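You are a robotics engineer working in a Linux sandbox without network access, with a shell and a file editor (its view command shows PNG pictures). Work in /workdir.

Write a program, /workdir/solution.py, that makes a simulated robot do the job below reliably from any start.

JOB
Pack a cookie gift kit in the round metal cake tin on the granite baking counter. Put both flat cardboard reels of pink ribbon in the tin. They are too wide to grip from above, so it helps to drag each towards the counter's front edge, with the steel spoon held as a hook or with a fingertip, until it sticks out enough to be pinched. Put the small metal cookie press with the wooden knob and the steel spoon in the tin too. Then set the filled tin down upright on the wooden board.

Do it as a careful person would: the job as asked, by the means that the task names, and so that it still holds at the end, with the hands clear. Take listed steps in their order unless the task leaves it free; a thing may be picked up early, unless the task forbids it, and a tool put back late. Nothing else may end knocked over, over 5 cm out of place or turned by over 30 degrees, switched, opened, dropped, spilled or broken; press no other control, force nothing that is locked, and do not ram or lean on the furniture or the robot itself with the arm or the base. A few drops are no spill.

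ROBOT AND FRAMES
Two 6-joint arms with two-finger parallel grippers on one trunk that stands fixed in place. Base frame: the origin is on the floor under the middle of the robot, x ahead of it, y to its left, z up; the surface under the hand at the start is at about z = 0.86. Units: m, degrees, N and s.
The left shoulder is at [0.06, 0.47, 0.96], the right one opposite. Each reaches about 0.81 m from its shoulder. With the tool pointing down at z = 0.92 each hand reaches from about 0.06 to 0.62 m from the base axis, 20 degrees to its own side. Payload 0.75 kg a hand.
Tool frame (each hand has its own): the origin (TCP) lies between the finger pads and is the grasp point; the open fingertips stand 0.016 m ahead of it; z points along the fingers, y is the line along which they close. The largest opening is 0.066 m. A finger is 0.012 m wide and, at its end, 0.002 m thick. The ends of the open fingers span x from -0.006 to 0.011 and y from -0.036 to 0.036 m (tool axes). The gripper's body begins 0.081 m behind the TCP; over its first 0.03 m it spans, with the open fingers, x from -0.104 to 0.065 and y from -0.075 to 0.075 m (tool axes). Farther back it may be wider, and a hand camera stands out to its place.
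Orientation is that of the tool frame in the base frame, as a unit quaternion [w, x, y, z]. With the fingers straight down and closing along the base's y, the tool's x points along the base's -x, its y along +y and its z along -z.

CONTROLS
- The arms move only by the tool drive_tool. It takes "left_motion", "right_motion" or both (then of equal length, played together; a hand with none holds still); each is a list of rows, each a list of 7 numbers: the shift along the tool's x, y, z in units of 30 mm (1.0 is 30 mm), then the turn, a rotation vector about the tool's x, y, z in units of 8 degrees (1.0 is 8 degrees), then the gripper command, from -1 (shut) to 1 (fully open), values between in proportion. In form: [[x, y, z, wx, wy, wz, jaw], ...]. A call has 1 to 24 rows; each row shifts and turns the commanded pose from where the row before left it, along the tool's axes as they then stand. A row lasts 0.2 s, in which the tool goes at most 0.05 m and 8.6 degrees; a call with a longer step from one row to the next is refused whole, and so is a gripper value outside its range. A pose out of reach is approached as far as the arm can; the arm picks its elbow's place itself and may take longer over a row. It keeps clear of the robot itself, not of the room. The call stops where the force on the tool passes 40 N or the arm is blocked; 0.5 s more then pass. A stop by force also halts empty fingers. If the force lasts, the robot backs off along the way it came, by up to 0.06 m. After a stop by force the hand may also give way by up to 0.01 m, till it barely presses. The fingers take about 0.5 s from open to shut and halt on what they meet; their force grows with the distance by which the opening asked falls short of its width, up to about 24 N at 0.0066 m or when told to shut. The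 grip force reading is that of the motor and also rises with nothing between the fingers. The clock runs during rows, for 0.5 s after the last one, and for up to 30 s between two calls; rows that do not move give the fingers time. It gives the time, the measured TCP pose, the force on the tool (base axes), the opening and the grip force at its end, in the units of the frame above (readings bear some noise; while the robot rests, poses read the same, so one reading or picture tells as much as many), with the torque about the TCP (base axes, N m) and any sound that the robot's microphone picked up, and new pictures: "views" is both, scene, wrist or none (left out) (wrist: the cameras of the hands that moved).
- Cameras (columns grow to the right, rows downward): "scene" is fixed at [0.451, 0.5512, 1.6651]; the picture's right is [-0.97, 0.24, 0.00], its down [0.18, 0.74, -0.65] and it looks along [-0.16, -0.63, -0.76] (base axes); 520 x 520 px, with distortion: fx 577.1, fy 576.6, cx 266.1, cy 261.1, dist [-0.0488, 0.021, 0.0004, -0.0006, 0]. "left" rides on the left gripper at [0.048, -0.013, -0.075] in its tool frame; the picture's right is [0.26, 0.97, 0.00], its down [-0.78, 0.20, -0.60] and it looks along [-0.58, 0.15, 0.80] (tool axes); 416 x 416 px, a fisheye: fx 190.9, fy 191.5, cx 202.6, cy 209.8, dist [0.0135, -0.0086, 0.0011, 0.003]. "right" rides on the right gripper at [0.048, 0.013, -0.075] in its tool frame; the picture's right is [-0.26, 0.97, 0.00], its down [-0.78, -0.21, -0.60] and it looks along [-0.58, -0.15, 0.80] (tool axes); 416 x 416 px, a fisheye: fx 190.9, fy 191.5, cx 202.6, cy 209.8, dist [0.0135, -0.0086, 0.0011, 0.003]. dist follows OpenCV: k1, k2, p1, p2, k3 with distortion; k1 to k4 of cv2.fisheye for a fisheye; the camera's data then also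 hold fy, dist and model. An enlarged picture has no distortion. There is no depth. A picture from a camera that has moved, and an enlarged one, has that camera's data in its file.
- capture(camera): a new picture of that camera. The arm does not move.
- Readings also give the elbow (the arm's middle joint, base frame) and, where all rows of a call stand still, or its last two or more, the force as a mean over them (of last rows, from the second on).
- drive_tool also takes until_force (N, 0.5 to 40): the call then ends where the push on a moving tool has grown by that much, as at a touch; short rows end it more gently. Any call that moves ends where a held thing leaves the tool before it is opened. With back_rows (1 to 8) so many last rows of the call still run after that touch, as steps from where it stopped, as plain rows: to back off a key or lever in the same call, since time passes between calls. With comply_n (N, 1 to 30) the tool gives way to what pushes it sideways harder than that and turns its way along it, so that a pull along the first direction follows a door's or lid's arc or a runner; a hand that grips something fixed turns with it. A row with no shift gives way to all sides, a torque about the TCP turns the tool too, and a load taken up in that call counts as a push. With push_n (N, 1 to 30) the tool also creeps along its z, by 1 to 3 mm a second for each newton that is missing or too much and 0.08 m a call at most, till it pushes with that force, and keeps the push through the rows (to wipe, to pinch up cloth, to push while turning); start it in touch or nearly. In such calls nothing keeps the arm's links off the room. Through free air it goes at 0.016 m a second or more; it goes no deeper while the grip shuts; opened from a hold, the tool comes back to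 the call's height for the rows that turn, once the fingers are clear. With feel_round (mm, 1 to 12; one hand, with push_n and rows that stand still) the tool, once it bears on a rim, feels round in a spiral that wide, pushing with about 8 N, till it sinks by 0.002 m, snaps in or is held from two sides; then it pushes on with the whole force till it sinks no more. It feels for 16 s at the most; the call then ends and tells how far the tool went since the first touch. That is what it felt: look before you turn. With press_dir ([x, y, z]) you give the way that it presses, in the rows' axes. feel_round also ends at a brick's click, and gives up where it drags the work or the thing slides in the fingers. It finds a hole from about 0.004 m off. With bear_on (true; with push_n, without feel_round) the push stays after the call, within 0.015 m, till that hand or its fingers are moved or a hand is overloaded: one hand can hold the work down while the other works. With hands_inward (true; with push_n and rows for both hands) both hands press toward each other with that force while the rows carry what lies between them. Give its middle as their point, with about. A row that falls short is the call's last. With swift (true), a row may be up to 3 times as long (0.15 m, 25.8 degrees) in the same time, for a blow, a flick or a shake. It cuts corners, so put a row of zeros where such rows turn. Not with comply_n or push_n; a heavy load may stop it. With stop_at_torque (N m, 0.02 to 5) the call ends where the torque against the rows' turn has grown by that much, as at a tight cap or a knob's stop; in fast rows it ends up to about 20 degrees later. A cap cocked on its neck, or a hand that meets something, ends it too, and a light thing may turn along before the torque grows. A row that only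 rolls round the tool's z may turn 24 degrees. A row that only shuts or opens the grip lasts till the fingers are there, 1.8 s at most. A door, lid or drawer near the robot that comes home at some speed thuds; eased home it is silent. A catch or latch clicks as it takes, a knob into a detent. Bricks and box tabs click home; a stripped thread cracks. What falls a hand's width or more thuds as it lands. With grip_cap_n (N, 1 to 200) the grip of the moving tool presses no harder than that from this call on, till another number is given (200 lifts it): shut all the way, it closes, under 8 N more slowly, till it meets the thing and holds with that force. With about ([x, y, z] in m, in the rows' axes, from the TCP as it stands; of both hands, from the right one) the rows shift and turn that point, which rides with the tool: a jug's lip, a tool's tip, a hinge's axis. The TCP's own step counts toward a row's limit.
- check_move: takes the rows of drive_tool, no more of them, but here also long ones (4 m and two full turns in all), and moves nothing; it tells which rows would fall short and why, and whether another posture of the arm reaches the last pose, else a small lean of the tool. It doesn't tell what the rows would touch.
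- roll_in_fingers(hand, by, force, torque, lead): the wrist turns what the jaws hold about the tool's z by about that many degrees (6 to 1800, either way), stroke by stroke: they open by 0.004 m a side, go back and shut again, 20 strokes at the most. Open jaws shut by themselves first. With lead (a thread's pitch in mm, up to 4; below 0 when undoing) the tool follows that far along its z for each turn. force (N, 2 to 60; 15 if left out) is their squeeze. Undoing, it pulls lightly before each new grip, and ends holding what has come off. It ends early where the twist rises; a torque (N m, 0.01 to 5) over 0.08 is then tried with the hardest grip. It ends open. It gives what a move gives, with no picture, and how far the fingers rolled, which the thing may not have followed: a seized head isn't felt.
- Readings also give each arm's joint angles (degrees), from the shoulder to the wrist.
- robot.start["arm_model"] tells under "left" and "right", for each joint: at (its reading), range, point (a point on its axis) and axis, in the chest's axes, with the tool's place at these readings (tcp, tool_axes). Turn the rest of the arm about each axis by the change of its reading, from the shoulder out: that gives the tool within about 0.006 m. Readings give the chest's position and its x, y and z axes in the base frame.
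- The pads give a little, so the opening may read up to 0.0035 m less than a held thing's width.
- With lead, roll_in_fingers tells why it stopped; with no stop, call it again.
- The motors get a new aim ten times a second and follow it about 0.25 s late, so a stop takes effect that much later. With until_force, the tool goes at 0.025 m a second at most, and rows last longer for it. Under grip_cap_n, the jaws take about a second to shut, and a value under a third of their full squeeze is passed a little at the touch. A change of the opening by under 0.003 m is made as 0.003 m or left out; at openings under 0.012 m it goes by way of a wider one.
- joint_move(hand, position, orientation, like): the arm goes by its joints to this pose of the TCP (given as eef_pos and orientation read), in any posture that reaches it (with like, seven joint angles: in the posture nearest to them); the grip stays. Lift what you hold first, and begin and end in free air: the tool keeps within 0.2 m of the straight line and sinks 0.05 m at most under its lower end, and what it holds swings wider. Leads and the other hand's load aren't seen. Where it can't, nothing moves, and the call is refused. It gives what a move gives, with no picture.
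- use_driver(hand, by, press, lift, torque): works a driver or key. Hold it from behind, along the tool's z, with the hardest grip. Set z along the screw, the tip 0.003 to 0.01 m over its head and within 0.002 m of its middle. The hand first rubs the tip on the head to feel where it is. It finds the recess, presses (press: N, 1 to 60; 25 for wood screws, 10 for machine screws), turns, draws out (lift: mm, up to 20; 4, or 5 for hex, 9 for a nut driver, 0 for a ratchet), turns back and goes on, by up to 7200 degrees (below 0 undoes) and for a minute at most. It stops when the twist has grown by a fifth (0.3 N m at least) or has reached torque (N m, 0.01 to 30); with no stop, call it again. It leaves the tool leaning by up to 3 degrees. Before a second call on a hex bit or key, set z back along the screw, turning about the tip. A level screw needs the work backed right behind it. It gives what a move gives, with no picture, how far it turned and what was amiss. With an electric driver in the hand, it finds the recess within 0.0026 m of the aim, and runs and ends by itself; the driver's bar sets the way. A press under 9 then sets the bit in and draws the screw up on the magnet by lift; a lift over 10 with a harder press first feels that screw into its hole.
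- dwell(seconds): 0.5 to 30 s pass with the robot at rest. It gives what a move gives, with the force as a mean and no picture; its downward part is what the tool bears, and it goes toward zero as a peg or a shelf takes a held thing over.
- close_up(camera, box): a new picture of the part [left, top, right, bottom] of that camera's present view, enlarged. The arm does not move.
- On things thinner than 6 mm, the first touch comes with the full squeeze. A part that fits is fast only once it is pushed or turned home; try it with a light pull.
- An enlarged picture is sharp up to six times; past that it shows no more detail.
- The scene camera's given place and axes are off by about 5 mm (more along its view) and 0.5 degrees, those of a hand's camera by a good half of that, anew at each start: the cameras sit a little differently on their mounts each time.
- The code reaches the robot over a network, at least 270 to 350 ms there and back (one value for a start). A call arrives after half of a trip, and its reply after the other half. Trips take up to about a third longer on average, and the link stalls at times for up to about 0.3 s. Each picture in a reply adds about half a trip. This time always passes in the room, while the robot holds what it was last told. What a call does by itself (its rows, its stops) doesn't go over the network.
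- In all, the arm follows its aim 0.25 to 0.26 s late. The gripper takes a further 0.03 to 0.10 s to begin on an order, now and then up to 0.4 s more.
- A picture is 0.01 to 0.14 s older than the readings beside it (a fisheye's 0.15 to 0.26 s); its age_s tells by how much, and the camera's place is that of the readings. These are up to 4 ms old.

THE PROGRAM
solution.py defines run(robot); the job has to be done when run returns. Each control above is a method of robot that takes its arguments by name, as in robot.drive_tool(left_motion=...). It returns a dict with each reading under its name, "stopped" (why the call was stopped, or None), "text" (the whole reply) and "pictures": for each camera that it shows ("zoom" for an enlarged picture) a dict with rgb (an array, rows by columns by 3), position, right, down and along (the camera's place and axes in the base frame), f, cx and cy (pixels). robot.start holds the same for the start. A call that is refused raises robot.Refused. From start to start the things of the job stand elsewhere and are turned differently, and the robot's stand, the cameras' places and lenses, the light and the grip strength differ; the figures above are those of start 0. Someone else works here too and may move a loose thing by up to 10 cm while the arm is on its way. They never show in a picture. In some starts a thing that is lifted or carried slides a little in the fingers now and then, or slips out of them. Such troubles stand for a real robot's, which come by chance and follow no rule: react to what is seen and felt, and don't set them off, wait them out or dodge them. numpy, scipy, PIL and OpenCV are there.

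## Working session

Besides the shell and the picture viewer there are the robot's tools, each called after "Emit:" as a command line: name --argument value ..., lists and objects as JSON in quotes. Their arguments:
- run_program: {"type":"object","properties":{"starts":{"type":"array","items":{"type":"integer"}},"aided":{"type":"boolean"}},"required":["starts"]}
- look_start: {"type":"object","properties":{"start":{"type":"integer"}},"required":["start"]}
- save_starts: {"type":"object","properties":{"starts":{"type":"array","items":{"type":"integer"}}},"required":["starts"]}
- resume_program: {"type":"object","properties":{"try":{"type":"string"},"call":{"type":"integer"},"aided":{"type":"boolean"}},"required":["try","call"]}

Start 0 reads:
time: 0.0
left_eef_pos: [0.2811, 0.0751, 1.1296]
left_orientation: [-0.002, -0.001, 1.0, 0.005]
left_force: [0.2, -0.8, 0.2]
left_moment: [-0.05, -0.03, 0.04]
left_grip_width: 0.066
left_gripper_force: 0.0
left_joint angles: [60.8, 25.2, 0.0, 40.6, -0.1, 115.0, 60.8]
left_elbow: [0.1477, 0.3122, 1.2061]
right_eef_pos: [0.2644, -0.1193, 1.107]
right_orientation: [-0.002, -0.001, 1.0, -0.004]
right_force: [0.6, 0.0, -0.4]
right_moment: [0.03, -0.04, 0.0]
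right_grip_width: 0.066
right_gripper_force: 0.1
right_joint angles: [59.8, 10.8, 0.0, 67.1, 0.0, 102.7, 59.7]
right_elbow: [0.1179, -0.3712, 1.244]
chest position: [0.0, 0.0, 0.9598]
chest axes: [[1.0, 0.0004, 0.0], [-0.0004, 1.0, 0.0], [0.0, 0.0, 1.0]]
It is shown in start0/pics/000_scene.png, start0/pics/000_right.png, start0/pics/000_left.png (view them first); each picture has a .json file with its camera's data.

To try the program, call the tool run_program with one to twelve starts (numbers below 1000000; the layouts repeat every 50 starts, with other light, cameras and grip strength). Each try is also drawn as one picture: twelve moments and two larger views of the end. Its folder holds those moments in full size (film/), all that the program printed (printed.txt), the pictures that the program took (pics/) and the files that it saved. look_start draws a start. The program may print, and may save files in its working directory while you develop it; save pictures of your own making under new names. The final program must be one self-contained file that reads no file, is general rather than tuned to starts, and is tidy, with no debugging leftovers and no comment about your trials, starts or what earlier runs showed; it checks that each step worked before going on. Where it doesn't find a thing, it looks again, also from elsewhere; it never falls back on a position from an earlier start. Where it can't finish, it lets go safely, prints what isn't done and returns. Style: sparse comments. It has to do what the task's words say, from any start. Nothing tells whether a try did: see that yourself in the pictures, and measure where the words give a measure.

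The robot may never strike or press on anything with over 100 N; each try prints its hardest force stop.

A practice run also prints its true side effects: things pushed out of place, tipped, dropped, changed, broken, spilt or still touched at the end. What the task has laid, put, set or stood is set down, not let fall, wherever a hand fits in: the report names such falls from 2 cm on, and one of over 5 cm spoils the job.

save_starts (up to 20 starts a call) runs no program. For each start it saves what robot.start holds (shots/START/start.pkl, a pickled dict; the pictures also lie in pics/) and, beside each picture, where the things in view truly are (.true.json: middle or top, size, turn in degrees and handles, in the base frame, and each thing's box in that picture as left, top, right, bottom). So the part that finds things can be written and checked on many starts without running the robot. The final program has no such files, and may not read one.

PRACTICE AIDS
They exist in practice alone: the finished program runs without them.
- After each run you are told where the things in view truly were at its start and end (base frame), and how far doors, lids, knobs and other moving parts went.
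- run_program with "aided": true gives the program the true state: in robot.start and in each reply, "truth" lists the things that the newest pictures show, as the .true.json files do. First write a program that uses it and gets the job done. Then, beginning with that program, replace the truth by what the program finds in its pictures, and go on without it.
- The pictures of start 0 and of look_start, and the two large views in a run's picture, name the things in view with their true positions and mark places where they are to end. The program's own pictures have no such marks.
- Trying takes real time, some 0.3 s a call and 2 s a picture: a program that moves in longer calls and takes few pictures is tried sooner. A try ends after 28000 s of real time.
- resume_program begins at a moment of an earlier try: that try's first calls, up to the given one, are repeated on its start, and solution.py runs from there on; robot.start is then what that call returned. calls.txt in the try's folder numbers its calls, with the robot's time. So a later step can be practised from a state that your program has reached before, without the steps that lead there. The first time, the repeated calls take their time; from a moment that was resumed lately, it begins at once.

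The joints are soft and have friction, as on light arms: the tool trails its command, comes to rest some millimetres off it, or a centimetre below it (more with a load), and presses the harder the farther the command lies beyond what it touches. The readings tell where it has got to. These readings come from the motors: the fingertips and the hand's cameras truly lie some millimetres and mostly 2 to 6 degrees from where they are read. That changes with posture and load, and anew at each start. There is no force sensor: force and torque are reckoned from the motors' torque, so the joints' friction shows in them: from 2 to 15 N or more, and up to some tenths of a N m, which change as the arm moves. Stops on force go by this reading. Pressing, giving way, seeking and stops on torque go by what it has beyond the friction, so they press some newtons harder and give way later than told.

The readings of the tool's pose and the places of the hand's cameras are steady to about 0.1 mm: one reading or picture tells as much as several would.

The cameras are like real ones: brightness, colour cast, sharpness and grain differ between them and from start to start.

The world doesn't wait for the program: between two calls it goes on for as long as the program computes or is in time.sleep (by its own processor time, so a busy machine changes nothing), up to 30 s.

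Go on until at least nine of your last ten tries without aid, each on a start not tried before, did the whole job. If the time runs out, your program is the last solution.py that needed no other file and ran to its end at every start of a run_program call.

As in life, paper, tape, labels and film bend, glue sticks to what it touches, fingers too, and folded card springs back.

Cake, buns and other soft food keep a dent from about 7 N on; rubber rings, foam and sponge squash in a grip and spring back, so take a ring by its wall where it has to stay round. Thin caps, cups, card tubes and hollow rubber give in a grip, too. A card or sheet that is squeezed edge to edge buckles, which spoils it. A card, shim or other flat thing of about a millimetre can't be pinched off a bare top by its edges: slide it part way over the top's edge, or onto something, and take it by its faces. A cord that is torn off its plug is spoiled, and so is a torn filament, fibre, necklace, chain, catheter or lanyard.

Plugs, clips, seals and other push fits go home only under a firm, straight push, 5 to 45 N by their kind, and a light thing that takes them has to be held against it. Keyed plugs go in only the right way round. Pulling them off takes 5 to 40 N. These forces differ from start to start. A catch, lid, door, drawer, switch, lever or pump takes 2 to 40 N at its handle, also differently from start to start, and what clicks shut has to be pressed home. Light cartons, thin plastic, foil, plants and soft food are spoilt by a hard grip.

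```bash
cd /workdir; ls -laR . | head -50; cat start0/pics/*.json; nproc; free -g; python3 -c "import cv2, scipy, numpy; print(cv2.__version__, scipy.__version__, numpy.__version__)"; python3 --version; pip list 2>/dev/null
```

```text
.:
total 16
drwxr-xr-x  4 agent agent 4096 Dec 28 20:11 .
drwxr-xr-x 22 root  root  4096 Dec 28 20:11 ..
drwxr-xr-x  2 agent agent 4096 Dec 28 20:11 pics
drwxr-xr-x  3 agent agent 4096 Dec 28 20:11 start0

./pics:
total 8
drwxr-xr-x 2 agent agent 4096 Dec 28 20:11 .
drwxr-xr-x 4 agent agent 4096 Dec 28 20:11 ..

./start0:
total 12
drwxr-xr-x 3 agent agent 4096 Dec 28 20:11 .
drwxr-xr-x 4 agent agent 4096 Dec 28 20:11 ..
drwxr-xr-x 2 agent agent 4096 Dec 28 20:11 pics

./start0/pics:
total 1020
drwxr-xr-x 2 agent agent   4096 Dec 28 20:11 .
drwxr-xr-x 3 agent agent   4096 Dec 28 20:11 ..
-rw-r--r-- 1 agent agent    270 Jan  1  1970 000_left.json
-rw-r--r-- 1 agent agent 291603 Jan  1  1970 000_left.png
-rw-r--r-- 1 agent agent    275 Jan  1  1970 000_right.json
-rw-r--r-- 1 agent agent 253113 Jan  1  1970 000_right.png
-rw-r--r-- 1 agent agent    275 Jan  1  1970 000_scene.json
-rw-r--r-- 1 agent agent 473111 Jan  1  1970 000_scene.png
{"position": [0.2333, 0.0616, 1.204], "right": [-0.2567, 0.9664, 0.0095], "down": [0.7785, 0.2009, 0.5946], "along": [0.5727, 0.16, -0.8039], "f": 190.9, "cx": 202.6, "cy": 209.8, "fy": 191.5, "dist": [0.0135, -0.0086, 0.0011, 0.003], "model": "fisheye", "age_s": 0.173}{"position": [0.2164, -0.1042, 1.1821], "right": [0.2556, 0.9667, -0.0125], "down": [0.7783, -0.1981, 0.5958], "along": [0.5735, -0.162, -0.8031], "f": 190.9, "cx": 202.6, "cy": 209.8, "fy": 191.5, "dist": [0.0135, -0.0086, 0.0011, 0.003], "model": "fisheye", "age_s": 0.212}{"position": [0.451, 0.5512, 1.6651], "right": [-0.9709, 0.2396, 0.0],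 "down": [0.1818, 0.7366, -0.6514], "along": [-0.1561, -0.6325, -0.7587], "f": 577.1, "cx": 266.1, "cy": 261.1, "fy": 576.6, "dist": [-0.0488, 0.021, 0.0004, -0.0006, 0], "model": "radial", "age_s": 0.139}2
               total        used        free      shared  buff/cache   available
Mem:               3           0           3           0           0           3
Swap:              0           0           0
4.12.0 1.16.1 2.3.5
Python 3.13.15
```

View /workdir/start0/pics/000_scene.png

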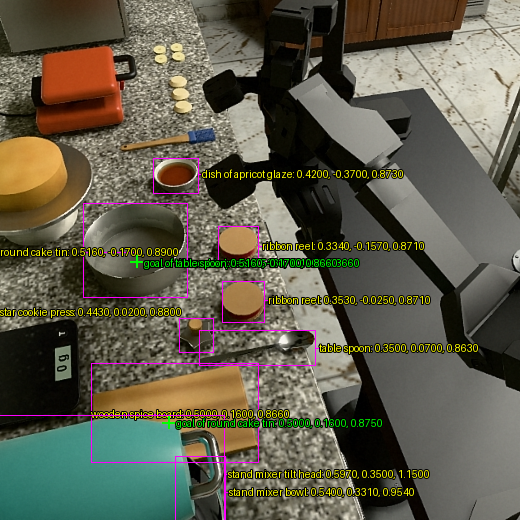

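View /workdir/start0/pics/000_left.png

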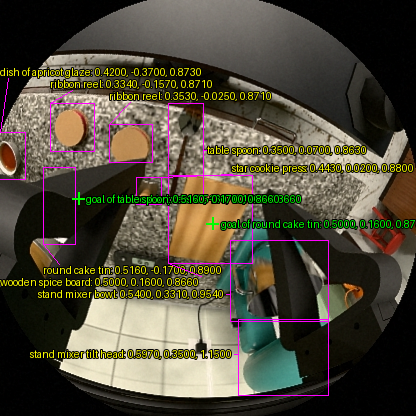

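View /workdir/start0/pics/000_right.png

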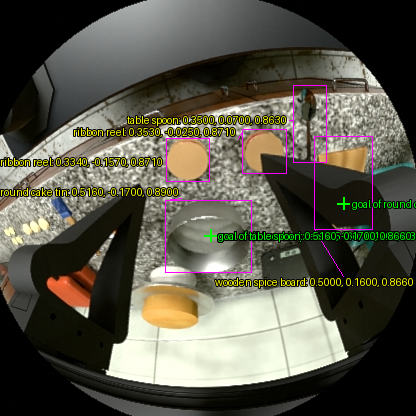

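Emit:
save_starts --starts '[0,1,2,3,4,5,6,7,8,9,10,11,12,13,14,15,16,17,18,19]'

```text
shots/0: start.pkl, pics/000_scene.true.json, pics/000_right.true.json, pics/000_left.true.json
shots/1: start.pkl, pics/000_scene.true.json, pics/000_right.true.json, pics/000_left.true.json
shots/2: start.pkl, pics/000_scene.true.json, pics/000_right.true.json, pics/000_left.true.json
shots/3: start.pkl, pics/000_scene.true.json, pics/000_right.true.json, pics/000_left.true.json
shots/4: start.pkl, pics/000_scene.true.json, pics/000_right.true.json, pics/000_left.true.json
shots/5: start.pkl, pics/000_scene.true.json, pics/000_right.true.json, pics/000_left.true.json
shots/6: start.pkl, pics/000_scene.true.json, pics/000_right.true.json, pics/000_left.true.json
shots/7: start.pkl, pics/000_scene.true.json, pics/000_right.true.json, pics/000_left.true.json
shots/8: start.pkl, pics/000_scene.true.json, pics/000_right.true.json, pics/000_left.true.json
shots/9: start.pkl, pics/000_scene.true.json, pics/000_right.true.json, pics/000_left.true.json
shots/10: start.pkl, pics/000_scene.true.json, pics/000_right.true.json, pics/000_left.true.json
shots/11: start.pkl, pics/000_scene.true.json, pics/000_right.true.json, pics/000_left.true.json
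shots/12: start.pkl, pics/000_scene.true.json, pics/000_right.true.json, pics/000_left.true.json
shots/13: start.pkl, pics/000_scene.true.json, pics/000_right.true.json, pics/000_left.true.json
shots/14: start.pkl, pics/000_scene.true.json, pics/000_right.true.json, pics/000_left.true.json
shots/15: start.pkl, pics/000_scene.true.json, pics/000_right.true.json, pics/000_left.true.json
shots/16: start.pkl, pics/000_scene.true.json, pics/000_right.true.json, pics/000_left.true.json
shots/17: start.pkl, pics/000_scene.true.json, pics/000_right.true.json, pics/000_left.true.json
shots/18: start.pkl, pics/000_scene.true.json, pics/000_right.true.json, pics/000_left.true.json
shots/19: start.pkl, pics/000_scene.true.json, pics/000_right.true.json, pics/000_left.true.json
```

```bash
cd /workdir; ls -R shots/0; cat shots/0/pics/000_scene.true.json; echo; python3 -c "
import pickle
d=pickle.load(open('shots/0/start.pkl','rb'))
for k,v in d.items():
    if k=='pictures':
        for c,p in v.items():
            print(c,{kk:(vv if kk!='rgb' else vv.shape) for kk,vv in p.items()})
    else: print(k,':',v)
"
```

```text
shots/0:
pics
start.pkl

shots/0/pics:
000_left.json
000_left.png
000_left.true.json
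000_right.json
000_right.png
000_right.true.json
000_scene.json
000_scene.png
000_scene.true.json
{"time_s": 0.0, "things": [{"name": "ribbon reel", "centre": [0.353, -0.025, 0.871], "size": [0.072, 0.068, 0.022], "yaw": 112.0, "tilt": 0, "foot_top_z": [0.86, 0.882], "box": [222, 281, 264, 322]}, {"name": "round cake tin", "centre": [0.516, -0.17, 0.89], "size": [0.171, 0.18, 0.06], "yaw": -97.0, "tilt": 0, "foot_top_z": [0.86, 0.92], "box": [83, 203, 187, 297]}, {"name": "ribbon reel", "centre": [0.334, -0.157, 0.871], "size": [0.072, 0.068, 0.022], "yaw": -60.0, "tilt": 0, "foot_top_z": [0.86, 0.882], "box": [218, 226, 258, 262]}, {"name": "star cookie press", "centre": [0.443, 0.02, 0.88], "size": [0.057, 0.054, 0.04], "yaw": 90.0, "tilt": 0, "foot_top_z": [0.86, 0.9], "box": [179, 318, 213, 352]}, {"name": "table spoon", "centre": [0.35, 0.07, 0.863], "size": [0.19, 0.04, 0.006], "yaw": -180.0, "tilt": 1, "foot_top_z": [0.858, 0.867], "box": [199, 330, 315, 365]}, {"name": "wooden spice board", "centre": [0.5, 0.16, 0.866], "size": [0.23, 0.14, 0.012], "yaw": -180.0, "tilt": 0, "foot_top_z": [0.86, 0.872], "box": [91, 363, 258, 462]}, {"name": "dish of apricot glaze", "centre": [0.42, -0.37, 0.873], "size": [0.086, 0.09, 0.026], "yaw": 90.0, "tilt": 0, "foot_top_z": [0.86, 0.886], "box": [153, 158, 198, 193]}, {"name": "stand mixer bowl", "centre": [0.54, 0.331, 0.954], "size": [0.21, 0.18, 0.135], "yaw": -90.0, "tilt": 0, "foot_top_z": [0.886, 1.021], "box": [175, 456, 225, 529]}, {"name": "stand mixer tilt head", "centre": [0.597, 0.35, 1.15], "handles": [[0.449, 0.35, 1.16]], "moves": "turns", "axis": [0.0, 1.0, 0.0], "pivot": [0.7, 0.35, 1.1], "now": -0.0, "shut_open": [0.0, 55.0], "box": [-2, 415, 224, 529]}]}
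stopped : None
text : time: 0.0
left_eef_pos: [0.2811, 0.0751, 1.1296]
left_orientation: [-0.002, -0.001, 1.0, 0.005]
left_force: [0.2, -0.8, 0.2]
left_moment: [-0.05, -0.03, 0.04]
left_grip_width: 0.066
left_gripper_force: 0.0
left_joint angles: [60.8, 25.2, 0.0, 40.6, -0.1, 115.0, 60.8]
left_elbow: [0.1477, 0.3122, 1.2061]
right_eef_pos: [0.2644, -0.1193, 1.107]
right_orientation: [-0.002, -0.001, 1.0, -0.004]
right_force: [0.6, 0.0, -0.4]
right_moment: [0.03, -0.04, 0.0]
right_grip_width: 0.066
right_gripper_force: 0.1
right_joint angles: [59.8, 10.8, 0.0, 67.1, 0.0, 102.7, 59.7]
right_elbow: [0.1179, -0.3712, 1.244]
chest position: [0.0, 0.0, 0.9598]
chest axes: [[1.0, 0.0004, 0.0], [-0.0004, 1.0, 0.0], [0.0, 0.0, 1.0]]
time : 0.0
left_eef_pos : [0.2811, 0.0751, 1.1296]
left_orientation : [-0.002, -0.001, 1.0, 0.005]
left_force : [0.2, -0.8, 0.2]
left_moment : [-0.05, -0.03, 0.04]
left_grip_width : 0.066
left_gripper_force : 0.0
left_joint angles : [60.8, 25.2, 0.0, 40.6, -0.1, 115.0, 60.8]
left_elbow : [0.1477, 0.3122, 1.2061]
right_eef_pos : [0.2644, -0.1193, 1.107]
right_orientation : [-0.002, -0.001, 1.0, -0.004]
right_force : [0.6, 0.0, -0.4]
right_moment : [0.03, -0.04, 0.0]
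right_grip_width : 0.066
right_gripper_force : 0.1
right_joint angles : [59.8, 10.8, 0.0, 67.1, 0.0, 102.7, 59.7]
right_elbow : [0.1179, -0.3712, 1.244]
chest position : [0.0, 0.0, 0.9598]
chest axes : [[1.0, 0.0004, 0.0], [-0.0004, 1.0, 0.0], [0.0, 0.0, 1.0]]
scene {'position': array([0.451 , 0.5512, 1.6651]), 'right': array([-0.9709,  0.2396,  0.    ]), 'down': array([ 0.1818,  0.7366, -0.6514]), 'along': array([-0.1561, -0.6325, -0.7587]), 'f': 577.1, 'cx': 266.1, 'cy': 261.1, 'fy': 576.6, 'dist': array([-0.0488,  0.021 ,  0.0004, -0.0006,  0.    ]), 'model': 'radial', 'age_s': 0.139, 'rgb': (520, 520, 3)}
right {'position': array([ 0.2164, -0.1042,  1.1821]), 'right': array([ 0.2556,  0.9667, -0.0125]), 'down': array([ 0.7783, -0.1981,  0.5958]), 'along': array([ 0.5735, -0.162 , -0.8031]), 'f': 190.9, 'cx': 202.6, 'cy': 209.8, 'fy': 191.5, 'dist': array([ 0.0135, -0.0086,  0.0011,  0.003 ]), 'model': 'fisheye', 'age_s': 0.212, 'rgb': (416, 416, 3)}
left {'position': array([0.2333, 0.0616, 1.204 ]), 'right': array([-0.2567,  0.9664,  0.0095]), 'down': array([0.7785, 0.2009, 0.5946]), 'along': array([ 0.5727,  0.16  , -0.8039]), 'f': 190.9, 'cx': 202.6, 'cy': 209.8, 'fy': 191.5, 'dist': array([ 0.0135, -0.0086,  0.0011,  0.003 ]), 'model': 'fisheye', 'age_s': 0.173, 'rgb': (416, 416, 3)}
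arm_model : {'left': {'at': [60.79, 25.19, 0.0, 40.56, -0.07, 114.95, 60.76], 'range': [[-175.0, 175.0], [-104.0, 70.0], [0.0, 0.0], [2.0, 178.0], [-175.0, 175.0], [-105.0, 126.0], [-175.0, 175.0]], 'point': [[0.06, 0.47, -0.0481], [0.06, 0.47, 0.0], [0.06, 0.47, 0.0], [0.1486, 0.3115, 0.2461], [0.2376, 0.1524, 0.3283], [0.2821, 0.0728, 0.3694], [0.2815, 0.0739, 0.2646]], 'axis': [[0.0, 0.0, -1.0], [0.8729, 0.488, 0.0], [0.0, 0.0, 0.0], [0.8729, 0.488, 0.0], [-0.4449, 0.7958, -0.4107], [0.8726, 0.4884, 0.0011], [0.0051, -0.0112, 0.9999]], 'slides': [False, False, False, False, False, False, False], 'tcp': [0.2811, 0.075, 0.1696], 'tool_axes': [[-1.0, -0.0008, 0.0043], [-0.0007, 0.9999, 0.0112], [-0.0043, 0.0112, -0.9999]]}, 'right': {'at': [59.79, 10.75, 0.0, 67.14, -0.04, 102.69, 59.7], 'range': [[-175.0, 175.0], [-104.0, 70.0], [0.0, 0.0], [2.0, 178.0], [-175.0, 175.0], [-105.0, 126.0], [-175.0, 175.0]], 'point': [[0.06, -0.47, -0.048], [0.06, -0.47, 0.0], [0.06, -0.47, 0.0], [0.1176, -0.3711, 0.2836], [0.216, -0.2021, 0.3256], [0.2652, -0.1176, 0.3466], [0.2647, -0.1185, 0.2418]], 'axis': [[0.0, 0.0, 1.0], [-0.8642, 0.5031, 0.0], [0.0, 0.0, 0.0], [-0.8642, 0.5031, 0.0], [0.492, 0.845, 0.2098], [-0.8641, 0.5033, -0.0007], [-0.0045, -0.0091, -0.9999]], 'slides': [False, False, False, False, False, False, False], 'tcp': [0.2644, -0.1194, 0.1468], 'tool_axes': [[-1.0, -0.0006, 0.0037], [-0.0006, 1.0, -0.0091], [-0.0037, -0.0091, -1.0]]}}
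```

Emit:
save_starts --starts '[20,21,22,23,24,25,26,27,28,29,30,31,32,33,34,35,36,37,38,39]'

```text
shots/20: start.pkl, pics/000_scene.true.json, pics/000_right.true.json, pics/000_left.true.json
shots/21: start.pkl, pics/000_scene.true.json, pics/000_right.true.json, pics/000_left.true.json
shots/22: start.pkl, pics/000_scene.true.json, pics/000_right.true.json, pics/000_left.true.json
shots/23: start.pkl, pics/000_scene.true.json, pics/000_right.true.json, pics/000_left.true.json
shots/24: start.pkl, pics/000_scene.true.json, pics/000_right.true.json, pics/000_left.true.json
shots/25: start.pkl, pics/000_scene.true.json, pics/000_right.true.json, pics/000_left.true.json
shots/26: start.pkl, pics/000_scene.true.json, pics/000_right.true.json, pics/000_left.true.json
shots/27: start.pkl, pics/000_scene.true.json, pics/000_right.true.json, pics/000_left.true.json
shots/28: start.pkl, pics/000_scene.true.json, pics/000_right.true.json, pics/000_left.true.json
shots/29: start.pkl, pics/000_scene.true.json, pics/000_right.true.json, pics/000_left.true.json
shots/30: start.pkl, pics/000_scene.true.json, pics/000_right.true.json, pics/000_left.true.json
shots/31: start.pkl, pics/000_scene.true.json, pics/000_right.true.json, pics/000_left.true.json
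shots/32: start.pkl, pics/000_scene.true.json, pics/000_right.true.json, pics/000_left.true.json
shots/33: start.pkl, pics/000_scene.true.json, pics/000_right.true.json, pics/000_left.true.json
shots/34: start.pkl, pics/000_scene.true.json, pics/000_right.true.json, pics/000_left.true.json
shots/35: start.pkl, pics/000_scene.true.json, pics/000_right.true.json, pics/000_left.true.json
shots/36: start.pkl, pics/000_scene.true.json, pics/000_right.true.json, pics/000_left.true.json
shots/37: start.pkl, pics/000_scene.true.json, pics/000_right.true.json, pics/000_left.true.json
shots/38: start.pkl, pics/000_scene.true.json, pics/000_right.true.json, pics/000_left.true.json
shots/39: start.pkl, pics/000_scene.true.json, pics/000_right.true.json, pics/000_left.true.json
```

```bash
cd /workdir; cat > summ.py <<'E'
import json,pickle,numpy as np
for s in range(40):
    d=pickle.load(open(f'shots/{s}/start.pkl','rb'))
    T={}
    for c in ['scene','left','right']:
        for t in json.load(open(f'shots/{s}/pics/000_{c}.true.json'))['things']:
            if 'centre' in t: T[(t['name'],tuple(t['centre']))]=t
    o=[]
    for n in ['ribbon reel','round cake tin','star cookie press','table spoon','wooden spice board']:
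        for k,t in T.items():
            if k[0]==n: o.append(f"{n.split()[-1]} {t['centre'][0]:.3f},{t['centre'][1]:.3f} y{t['yaw']:.0f}")
    z=[t['foot_top_z'][0] for k,t in T.items() if k[0]=='round cake tin']
    print(s,z,' | '.join(o))
E
python3 summ.py
python3 - <<'E'
import json,pickle,numpy as np
from PIL import Image
names={}
for s in range(40):
    d=pickle.load(open(f'/workdir/shots/{s}/start.pkl','rb'))
    p=d['pictures']['scene']
    print(s,p['position'],p['along'],p['f'],d['left_eef_pos'],d['right_eef_pos'],d['chest position'])
    for c in ['scene','left','right']:
        for t in json.load(open(f'/workdir/shots/{s}/pics/000_{c}.true.json'))['things']:
            names.setdefault(t['name'],set()).add(tuple(t.get('size',[])))
print(names)
for g in range(4):
    im=Image.new('RGB',(520*4,520*3))
    for i in range(12):
        s=g*12+i
        if s>=40: break
        d=pickle.load(open(f'/workdir/shots/{s}/start.pkl','rb'))
        im.paste(Image.fromarray(d['pictures']['scene']['rgb']),(520*(i%4),520*(i//4)))
    im.save(f'/workdir/pics/sheet{g}.png')
E
```

```text
0 [0.86] reel 0.353,-0.025 y112 | reel 0.334,-0.157 y-60 | tin 0.516,-0.170 y-97 | press 0.443,0.020 y90 | spoon 0.350,0.070 y-180 | board 0.500,0.160 y-180
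1 [0.86] reel 0.282,-0.033 y61 | reel 0.271,-0.209 y-168 | tin 0.480,-0.080 y90 | press 0.446,0.069 y-173 | spoon 0.300,0.120 y180 | board 0.450,0.210 y-180
2 [0.86] reel 0.347,-0.082 y128 | reel 0.310,-0.257 y142 | tin 0.530,-0.130 y90 | press 0.458,0.023 y167 | spoon 0.314,0.133 y112 | board 0.500,0.160 y-180
3 [0.86] reel 0.301,-0.070 y59 | reel 0.262,-0.304 y62 | tin 0.480,-0.180 y90 | press 0.393,-0.030 y90 | spoon 0.300,0.020 y180 | board 0.450,0.110 y-180
4 [0.86] reel 0.327,-0.014 y-77 | reel 0.278,-0.116 y4 | tin 0.446,-0.176 y12 | press 0.423,0.002 y12 | spoon 0.264,0.146 y100 | board 0.450,0.160 y-180
5 [0.86] reel 0.369,-0.046 y-34 | reel 0.354,-0.211 y-15 | tin 0.530,-0.130 y90 | press 0.458,0.008 y90 | spoon 0.337,0.136 y97 | board 0.500,0.160 y-180
6 [0.86] reel 0.302,-0.048 y83 | reel 0.309,-0.153 y-39 | tin 0.530,-0.069 y1 | press 0.391,-0.024 y0 | spoon 0.319,0.131 y89 | board 0.487,0.184 y-170
7 [0.86] reel 0.255,-0.072 y-78 | reel 0.273,-0.185 y161 | tin 0.440,-0.162 y-166 | press 0.393,0.020 y90 | spoon 0.291,0.110 y-87 | board 0.450,0.160 y-180
8 [0.86] reel 0.326,-0.135 y40 | reel 0.262,-0.323 y4 | tin 0.480,-0.180 y90 | press 0.393,-0.030 y90 | spoon 0.243,0.098 y-84 | board 0.450,0.110 y-180
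9 [0.86] reel 0.284,-0.092 y-3 | reel 0.259,-0.248 y51 | tin 0.443,-0.176 y-90 | press 0.393,0.020 y90 | spoon 0.280,0.182 y94 | board 0.450,0.160 y-180
10 [0.86] reel 0.290,-0.040 y17 | reel 0.268,-0.201 y-128 | tin 0.467,-0.127 y-179 | press 0.448,0.009 y86 | spoon 0.263,0.113 y64 | board 0.450,0.160 y-180
11 [0.86] reel 0.288,-0.164 y13 | reel 0.307,-0.276 y-48 | tin 0.480,-0.180 y90 | press 0.393,-0.030 y90 | spoon 0.300,0.020 y-180 | board 0.450,0.110 y-180
12 [0.86] reel 0.266,-0.091 y139 | reel 0.263,-0.209 y-85 | tin 0.471,-0.173 y-87 | press 0.393,-0.030 y90 | spoon 0.300,0.020 y180 | board 0.450,0.110 y-180
13 [0.86] reel 0.254,-0.074 y-84 | reel 0.264,-0.186 y139 | tin 0.464,-0.130 y-1 | press 0.393,0.020 y90 | spoon 0.254,0.148 y86 | board 0.450,0.160 y-180
14 [0.86] reel 0.303,-0.014 y3 | reel 0.312,-0.154 y29 | tin 0.480,-0.130 y90 | press 0.383,0.008 y0 | spoon 0.300,0.070 y180 | board 0.450,0.160 y-180
15 [0.86] reel 0.377,-0.138 y-5 | reel 0.317,-0.302 y-154 | tin 0.520,-0.190 y-176 | press 0.490,-0.051 y-175 | spoon 0.332,0.029 y-81 | board 0.500,0.110 y-180
16 [0.86] reel 0.330,-0.070 y90 | reel 0.310,-0.249 y131 | tin 0.472,-0.070 y-178 | press 0.326,0.014 y-103 | spoon 0.246,0.018 y95 | board 0.411,0.154 y-173
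17 [0.86] reel 0.365,-0.081 y-179 | reel 0.315,-0.328 y-170 | tin 0.530,-0.180 y90 | press 0.457,-0.042 y144 | spoon 0.292,0.063 y92 | board 0.500,0.110 y-180
18 [0.86] reel 0.324,-0.033 y-116 | reel 0.338,-0.152 y-71 | tin 0.515,-0.163 y4 | press 0.461,0.005 y90 | spoon 0.350,0.070 y-180 | board 0.500,0.160 y-180
19 [0.86] reel 0.288,-0.076 y-154 | reel 0.328,-0.298 y-98 | tin 0.480,-0.180 y90 | press 0.393,-0.030 y90 | spoon 0.250,0.110 y-79 | board 0.450,0.110 y-180
20 [0.86] reel 0.284,-0.137 y-38 | reel 0.256,-0.243 y-104 | tin 0.480,-0.180 y90 | press 0.423,-0.031 y176 | spoon 0.247,0.023 y-82 | board 0.450,0.110 y-180
21 [0.86] reel 0.267,-0.087 y-21 | reel 0.312,-0.266 y-10 | tin 0.466,-0.218 y171 | press 0.393,-0.030 y90 | spoon 0.248,0.114 y87 | board 0.450,0.110 y-180
22 [0.86] reel 0.285,-0.049 y113 | reel 0.338,-0.166 y96 | tin 0.480,-0.080 y90 | press 0.412,0.083 y-81 | spoon 0.259,0.210 y-71 | board 0.450,0.210 y-180
23 [0.86] reel 0.287,-0.018 y-20 | reel 0.333,-0.145 y83 | tin 0.480,-0.130 y90 | press 0.393,0.020 y90 | spoon 0.300,0.070 y180 | board 0.450,0.160 y-180
24 [0.86] reel 0.290,-0.077 y115 | reel 0.300,-0.229 y-71 | tin 0.468,-0.163 y-174 | press 0.393,0.020 y90 | spoon 0.300,0.070 y180 | board 0.450,0.160 y-180
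25 [0.86] reel 0.259,-0.045 y-154 | reel 0.274,-0.162 y21 | tin 0.480,-0.080 y90 | press 0.393,0.070 y90 | spoon 0.299,0.120 y-180 | board 0.450,0.210 y-180
26 [0.86] reel 0.380,-0.020 y90 | reel 0.336,-0.122 y-19 | tin 0.530,-0.080 y90 | press 0.474,0.053 y-165 | spoon 0.316,0.134 y-107 | board 0.500,0.210 y-180
27 [0.86] reel 0.375,-0.083 y134 | reel 0.356,-0.201 y-86 | tin 0.530,-0.130 y90 | press 0.483,0.005 y115 | spoon 0.308,0.116 y87 | board 0.500,0.160 y-180
28 [0.86] reel 0.356,-0.008 y-170 | reel 0.315,-0.208 y-21 | tin 0.493,-0.196 y-92 | press 0.502,-0.007 y137 | spoon 0.350,0.070 y-180 | board 0.500,0.160 y-180
29 [0.86] reel 0.262,-0.011 y160 | reel 0.309,-0.253 y-13 | tin 0.480,-0.130 y90 | press 0.441,0.024 y93 | spoon 0.300,0.070 y180 | board 0.450,0.160 y-180
30 [0.86] reel 0.298,-0.098 y-78 | reel 0.269,-0.213 y77 | tin 0.480,-0.130 y90 | press 0.393,0.020 y90 | spoon 0.267,0.212 y-82 | board 0.450,0.160 y-180
31 [0.86] reel 0.286,-0.018 y177 | reel 0.315,-0.237 y-44 | tin 0.480,-0.130 y90 | press 0.441,0.012 y-167 | spoon 0.300,0.070 y180 | board 0.450,0.160 y-180
32 [0.86] reel 0.267,-0.029 y3 | reel 0.326,-0.175 y56 | tin 0.480,-0.130 y90 | press 0.397,0.003 y104 | spoon 0.292,0.118 y-89 | board 0.447,0.148 y180
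33 [0.86] reel 0.314,-0.080 y70 | reel 0.257,-0.184 y-20 | tin 0.460,-0.172 y-2 | press 0.442,0.025 y-166 | spoon 0.257,0.078 y-68 | board 0.450,0.160 y-180
34 [0.86] reel 0.253,-0.072 y-169 | reel 0.294,-0.259 y-103 | tin 0.480,-0.130 y90 | press 0.393,0.020 y90 | spoon 0.300,0.070 y180 | board 0.450,0.160 y-180
35 [0.86] reel 0.272,0.027 y41 | reel 0.271,-0.110 y-83 | tin 0.480,-0.080 y90 | press 0.393,0.070 y90 | spoon 0.300,0.120 y180 | board 0.450,0.210 y-180
36 [0.86] reel 0.301,0.036 y-167 | reel 0.323,-0.123 y-38 | tin 0.480,-0.080 y90 | press 0.393,0.070 y90 | spoon 0.299,0.120 y-180 | board 0.450,0.210 y-180
37 [0.86] reel 0.306,-0.053 y-69 | reel 0.327,-0.168 y-148 | tin 0.480,-0.130 y90 | press 0.362,0.041 y178 | spoon 0.286,0.140 y-97 | board 0.450,0.160 y-180
38 [0.86] reel 0.254,-0.093 y107 | reel 0.318,-0.256 y36 | tin 0.480,-0.130 y90 | press 0.442,0.027 y104 | spoon 0.265,0.157 y108 | board 0.450,0.160 y-180
39 [0.86] reel 0.256,-0.016 y46 | reel 0.281,-0.136 y35 | tin 0.480,-0.130 y90 | press 0.360,0.008 y-178 | spoon 0.300,0.070 y180 | board 0.450,0.160 y-180
0 [0.451  0.5512 1.6651] [-0.1561 -0.6325 -0.7587] 577.1 [0.2811, 0.0751, 1.1296] [0.2644, -0.1193, 1.107] [0.0, 0.0, 0.9598]
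1 [0.5262 0.6491 1.9919] [-0.2075 -0.4978 -0.8421] 664.7 [0.2621, 0.1252, 1.1061] [0.274, -0.096, 1.106] [-0.0002, -0.0001, 0.96]
2 [ 0.4474 -0.5787  1.6484] [-0.1242  0.6123 -0.7808] 588.4 [0.2802, 0.0764, 1.1053] [0.3044, -0.181, 1.1069] [0.0, 0.0, 0.9601]
3 [-0.4371 -0.6605  1.7309] [ 0.5898  0.527  -0.612 ] 664.7 [0.288, 0.0343, 1.1055] [0.3255, -0.2632, 1.1074] [0.0, 0.0001, 0.96]
4 [ 0.4167 -0.6427  1.6072] [-0.1239  0.7231 -0.6795] 664.7 [0.2724, 0.1015, 1.106] [0.2693, -0.1059, 1.1061] [0.0, 0.0002, 0.9601]
5 [ 0.3615 -0.5198  1.6875] [-0.0029  0.58   -0.8146] 598.7 [0.2632, 0.1227, 1.1066] [0.301, -0.1871, 1.1064] [0.0, 0.0001, 0.9599]
6 [ 0.3911 -0.5963  1.5717] [ 0.0702  0.7146 -0.696 ] 657.7 [0.2646, 0.1196, 1.1065] [0.2611, -0.1265, 1.1069] [0.0001, -0.0001, 0.96]
7 [-0.2316 -0.6295  1.9276] [ 0.4521  0.4993 -0.7391] 664.7 [0.2798, 0.0785, 1.1055] [0.3122, -0.1671, 1.1058] [-0.0, -0.0, 0.9601]
8 [ 0.2095 -1.3957  1.8965] [ 0.0371  0.8171 -0.5753] 664.7 [0.284, 0.0591, 1.1046] [0.3236, -0.2657, 1.1074] [0.0001, 0.0001, 0.9601]
9 [-0.2073 -0.4262  1.5489] [ 0.5346  0.5254 -0.6619] 479.0 [0.2836, 0.0631, 1.106] [0.3134, -0.1657, 1.1063] [0.0, 0.0001, 0.9601]
10 [0.4258 0.6903 1.9654] [-0.1356 -0.564  -0.8145] 664.7 [0.274, 0.0974, 1.1061] [0.2688, -0.109, 1.1064] [-0.0002, 0.0, 0.96]
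11 [ 0.412  -0.7378  1.4992] [-0.1296  0.7647 -0.6312] 584.2 [0.2881, 0.0355, 1.1048] [0.2715, -0.227, 1.1555] [-0.0, -0.0001, 0.9601]
12 [-0.5326 -0.6441  2.2523] [ 0.5294  0.3725 -0.7622] 664.7 [0.2798, 0.0775, 1.1057] [0.3325, -0.2543, 1.1068] [-0.0001, 0.0001, 0.9599]
13 [ 0.3435 -1.2063  2.0576] [-0.0455  0.7422 -0.6687] 664.7 [0.2724, 0.1005, 1.1059] [0.309, -0.1731, 1.1422] [-0.0, -0.0001, 0.96]
14 [ 0.1851 -0.6586  1.534 ] [ 0.1484  0.7674 -0.6237] 515.8 [0.2684, 0.1114, 1.1065] [0.2603, -0.1276, 1.1066] [-0.0001, 0.0001, 0.9601]
15 [0.3739 0.6822 1.9137] [-0.0396 -0.6294 -0.7761] 664.7 [0.2861, 0.0498, 1.1054] [0.315, -0.2761, 1.173] [-0.0001, 0.0, 0.9599]
16 [-0.1553 -0.491   1.5265] [ 0.4481  0.6102 -0.6534] 621.5 [0.2827, 0.066, 1.1059] [0.296, -0.1951, 1.1071] [-0.0, -0.0001, 0.9601]
17 [0.4408 0.4805 1.6351] [-0.189  -0.6109 -0.7688] 477.8 [0.2817, 0.0709, 1.1055] [0.3, -0.1885, 1.107] [0.0001, 0.0, 0.9598]
18 [0.422  0.648  1.5535] [-0.0465 -0.7701 -0.6362] 568.0 [0.2691, 0.1096, 1.1065] [0.3107, -0.1703, 1.1064] [0.0, 0.0, 0.96]
19 [-0.4883 -0.9461  2.0925] [ 0.4816  0.5606 -0.6736] 664.7 [0.2824, 0.068, 1.105] [0.2922, -0.2008, 1.1078] [0.0, -0.0001, 0.9601]
20 [ 0.3311 -1.1034  2.2291] [-0.0233  0.6422 -0.7662] 664.7 [0.2867, 0.0503, 1.1054] [0.2917, -0.2007, 1.1071] [0.0, 0.0, 0.96]
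21 [0.4881 0.5073 1.669 ] [-0.2912 -0.5901 -0.7529] 488.7 [0.2819, 0.0706, 1.105] [0.3012, -0.1866, 1.1064] [0.0, -0.0002, 0.9599]
22 [0.3052 0.9345 1.8267] [-0.0395 -0.7276 -0.6848] 664.7 [0.2731, 0.0971, 1.1056] [0.2762, -0.0887, 1.1063] [0.0001, -0.0002, 0.9599]
23 [ 0.0991 -0.9823  1.6626] [ 0.1797  0.8198 -0.5438] 664.7 [0.2756, 0.091, 1.1061] [0.3137, -0.1646, 1.1064] [-0.0, 0.0001, 0.9598]
24 [0.3874 0.5263 1.6765] [-0.1472 -0.6073 -0.7807] 568.9 [0.2852, 0.0543, 1.1051] [0.311, -0.1693, 1.1067] [-0.0, -0.0001, 0.96]
25 [0.4979 0.6825 2.0079] [-0.1693 -0.519  -0.8379] 664.7 [0.2669, 0.1141, 1.1068] [0.2659, -0.1174, 1.1065] [-0.0001, -0.0, 0.9599]
26 [0.3345 0.6778 1.6087] [ 0.0673 -0.7265 -0.6839] 587.4 [0.2574, 0.1343, 1.139] [0.2666, -0.1133, 1.1377] [-0.0001, -0.0001, 0.96]
27 [ 0.1665 -0.6708  1.508 ] [ 0.2192  0.7677 -0.6022] 505.7 [0.2827, 0.067, 1.105] [0.3041, -0.1815, 1.138] [-0.0001, -0.0001, 0.9602]
28 [0.3649 0.6897 1.4666] [ 0.0175 -0.8389 -0.544 ] 554.4 [0.2834, 0.0653, 1.1055] [0.3163, -0.1599, 1.1057] [0.0, -0.0001, 0.96]
29 [0.4497 0.6219 1.9961] [-0.1395 -0.5103 -0.8486] 664.7 [0.2737, 0.0975, 1.1064] [0.3104, -0.1712, 1.1066] [0.0, 0.0001, 0.9599]
30 [0.3315 0.6125 1.6543] [-0.0357 -0.6588 -0.7515] 536.4 [0.2716, 0.1033, 1.1066] [0.2661, -0.1148, 1.106] [0.0, -0.0001, 0.9601]
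31 [0.4249 0.5254 1.6286] [-0.1842 -0.62   -0.7627] 539.8 [0.2825, 0.0674, 1.1057] [0.292, -0.2007, 1.1073] [0.0001, -0.0, 0.96]
32 [-0.2214 -0.4589  1.505 ] [ 0.5818  0.5771 -0.573 ] 645.2 [0.2717, 0.1017, 1.1065] [0.2995, -0.1893, 1.1067] [0.0002, -0.0001, 0.96]
33 [0.2753 1.1346 2.1347] [-0.012  -0.7159 -0.6981] 664.7 [0.2816, 0.0713, 1.1062] [0.2942, -0.1977, 1.1072] [0.0, 0.0002, 0.9601]
34 [ 0.3336 -0.5689  1.6628] [-0.0684  0.5942 -0.8014] 556.6 [0.2833, 0.0615, 1.1051] [0.3115, -0.1692, 1.1062] [-0.0, 0.0002, 0.9601]
35 [ 0.1915 -0.6262  1.5096] [ 0.1336  0.7873 -0.6019] 509.1 [0.2628, 0.1232, 1.1057] [0.2762, -0.0899, 1.1057] [-0.0001, 0.0001, 0.96]
36 [ 0.2424 -0.6645  1.4575] [ 0.0849  0.8281 -0.5542] 521.7 [0.3011, 0.1878, 1.1063] [0.2817, -0.07, 1.1052] [0.0001, -0.0, 0.96]
37 [ 0.1832 -1.2445  1.9985] [ 0.0823  0.776  -0.6254] 664.7 [0.2815, 0.07, 1.1057] [0.2585, -0.1311, 1.1077] [0.0, -0.0, 0.9599]
38 [0.0171 0.948  2.2518] [ 0.1594 -0.6002 -0.7838] 664.7 [0.2743, 0.0949, 1.1064] [0.2996, -0.1894, 1.1366] [-0.0, 0.0002, 0.9601]
39 [0.2322 0.6772 1.5451] [ 0.021  -0.7872 -0.6163] 591.3 [0.272, 0.1014, 1.1065] [0.2685, -0.1091, 1.1062] [0.0001, 0.0001, 0.96]
{'ribbon reel': {(0.072, 0.068, 0.022)}, 'round cake tin': {(0.171, 0.18, 0.06)}, 'star cookie press': {(0.057, 0.054, 0.04)}, 'table spoon': {(0.19, 0.04, 0.006)}, 'wooden spice board': {(0.23, 0.14, 0.012)}, 'dish of apricot glaze': {(0.086, 0.09, 0.026)}, 'stand mixer bowl': {(0.21, 0.18, 0.135)}, 'stand mixer tilt head': {()}, 'stand mixer whisk': {()}, 'baking counter second drawer': {()}, 'pastry brush': {(0.206, 0.036, 0.011)}, 'plain layer gateau': {(0.155, 0.155, 0.052)}, 'stand mixer speed dial': {()}, 'icing turntable plate': {()}, 'kitchen scale tare button': {()}, 'icing turntable': {(0.145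, 0.145, 0.08)}, 'stand mixer': {(0.19, 0.275, 0.235)}, 'baking counter first drawer': {()}}
```

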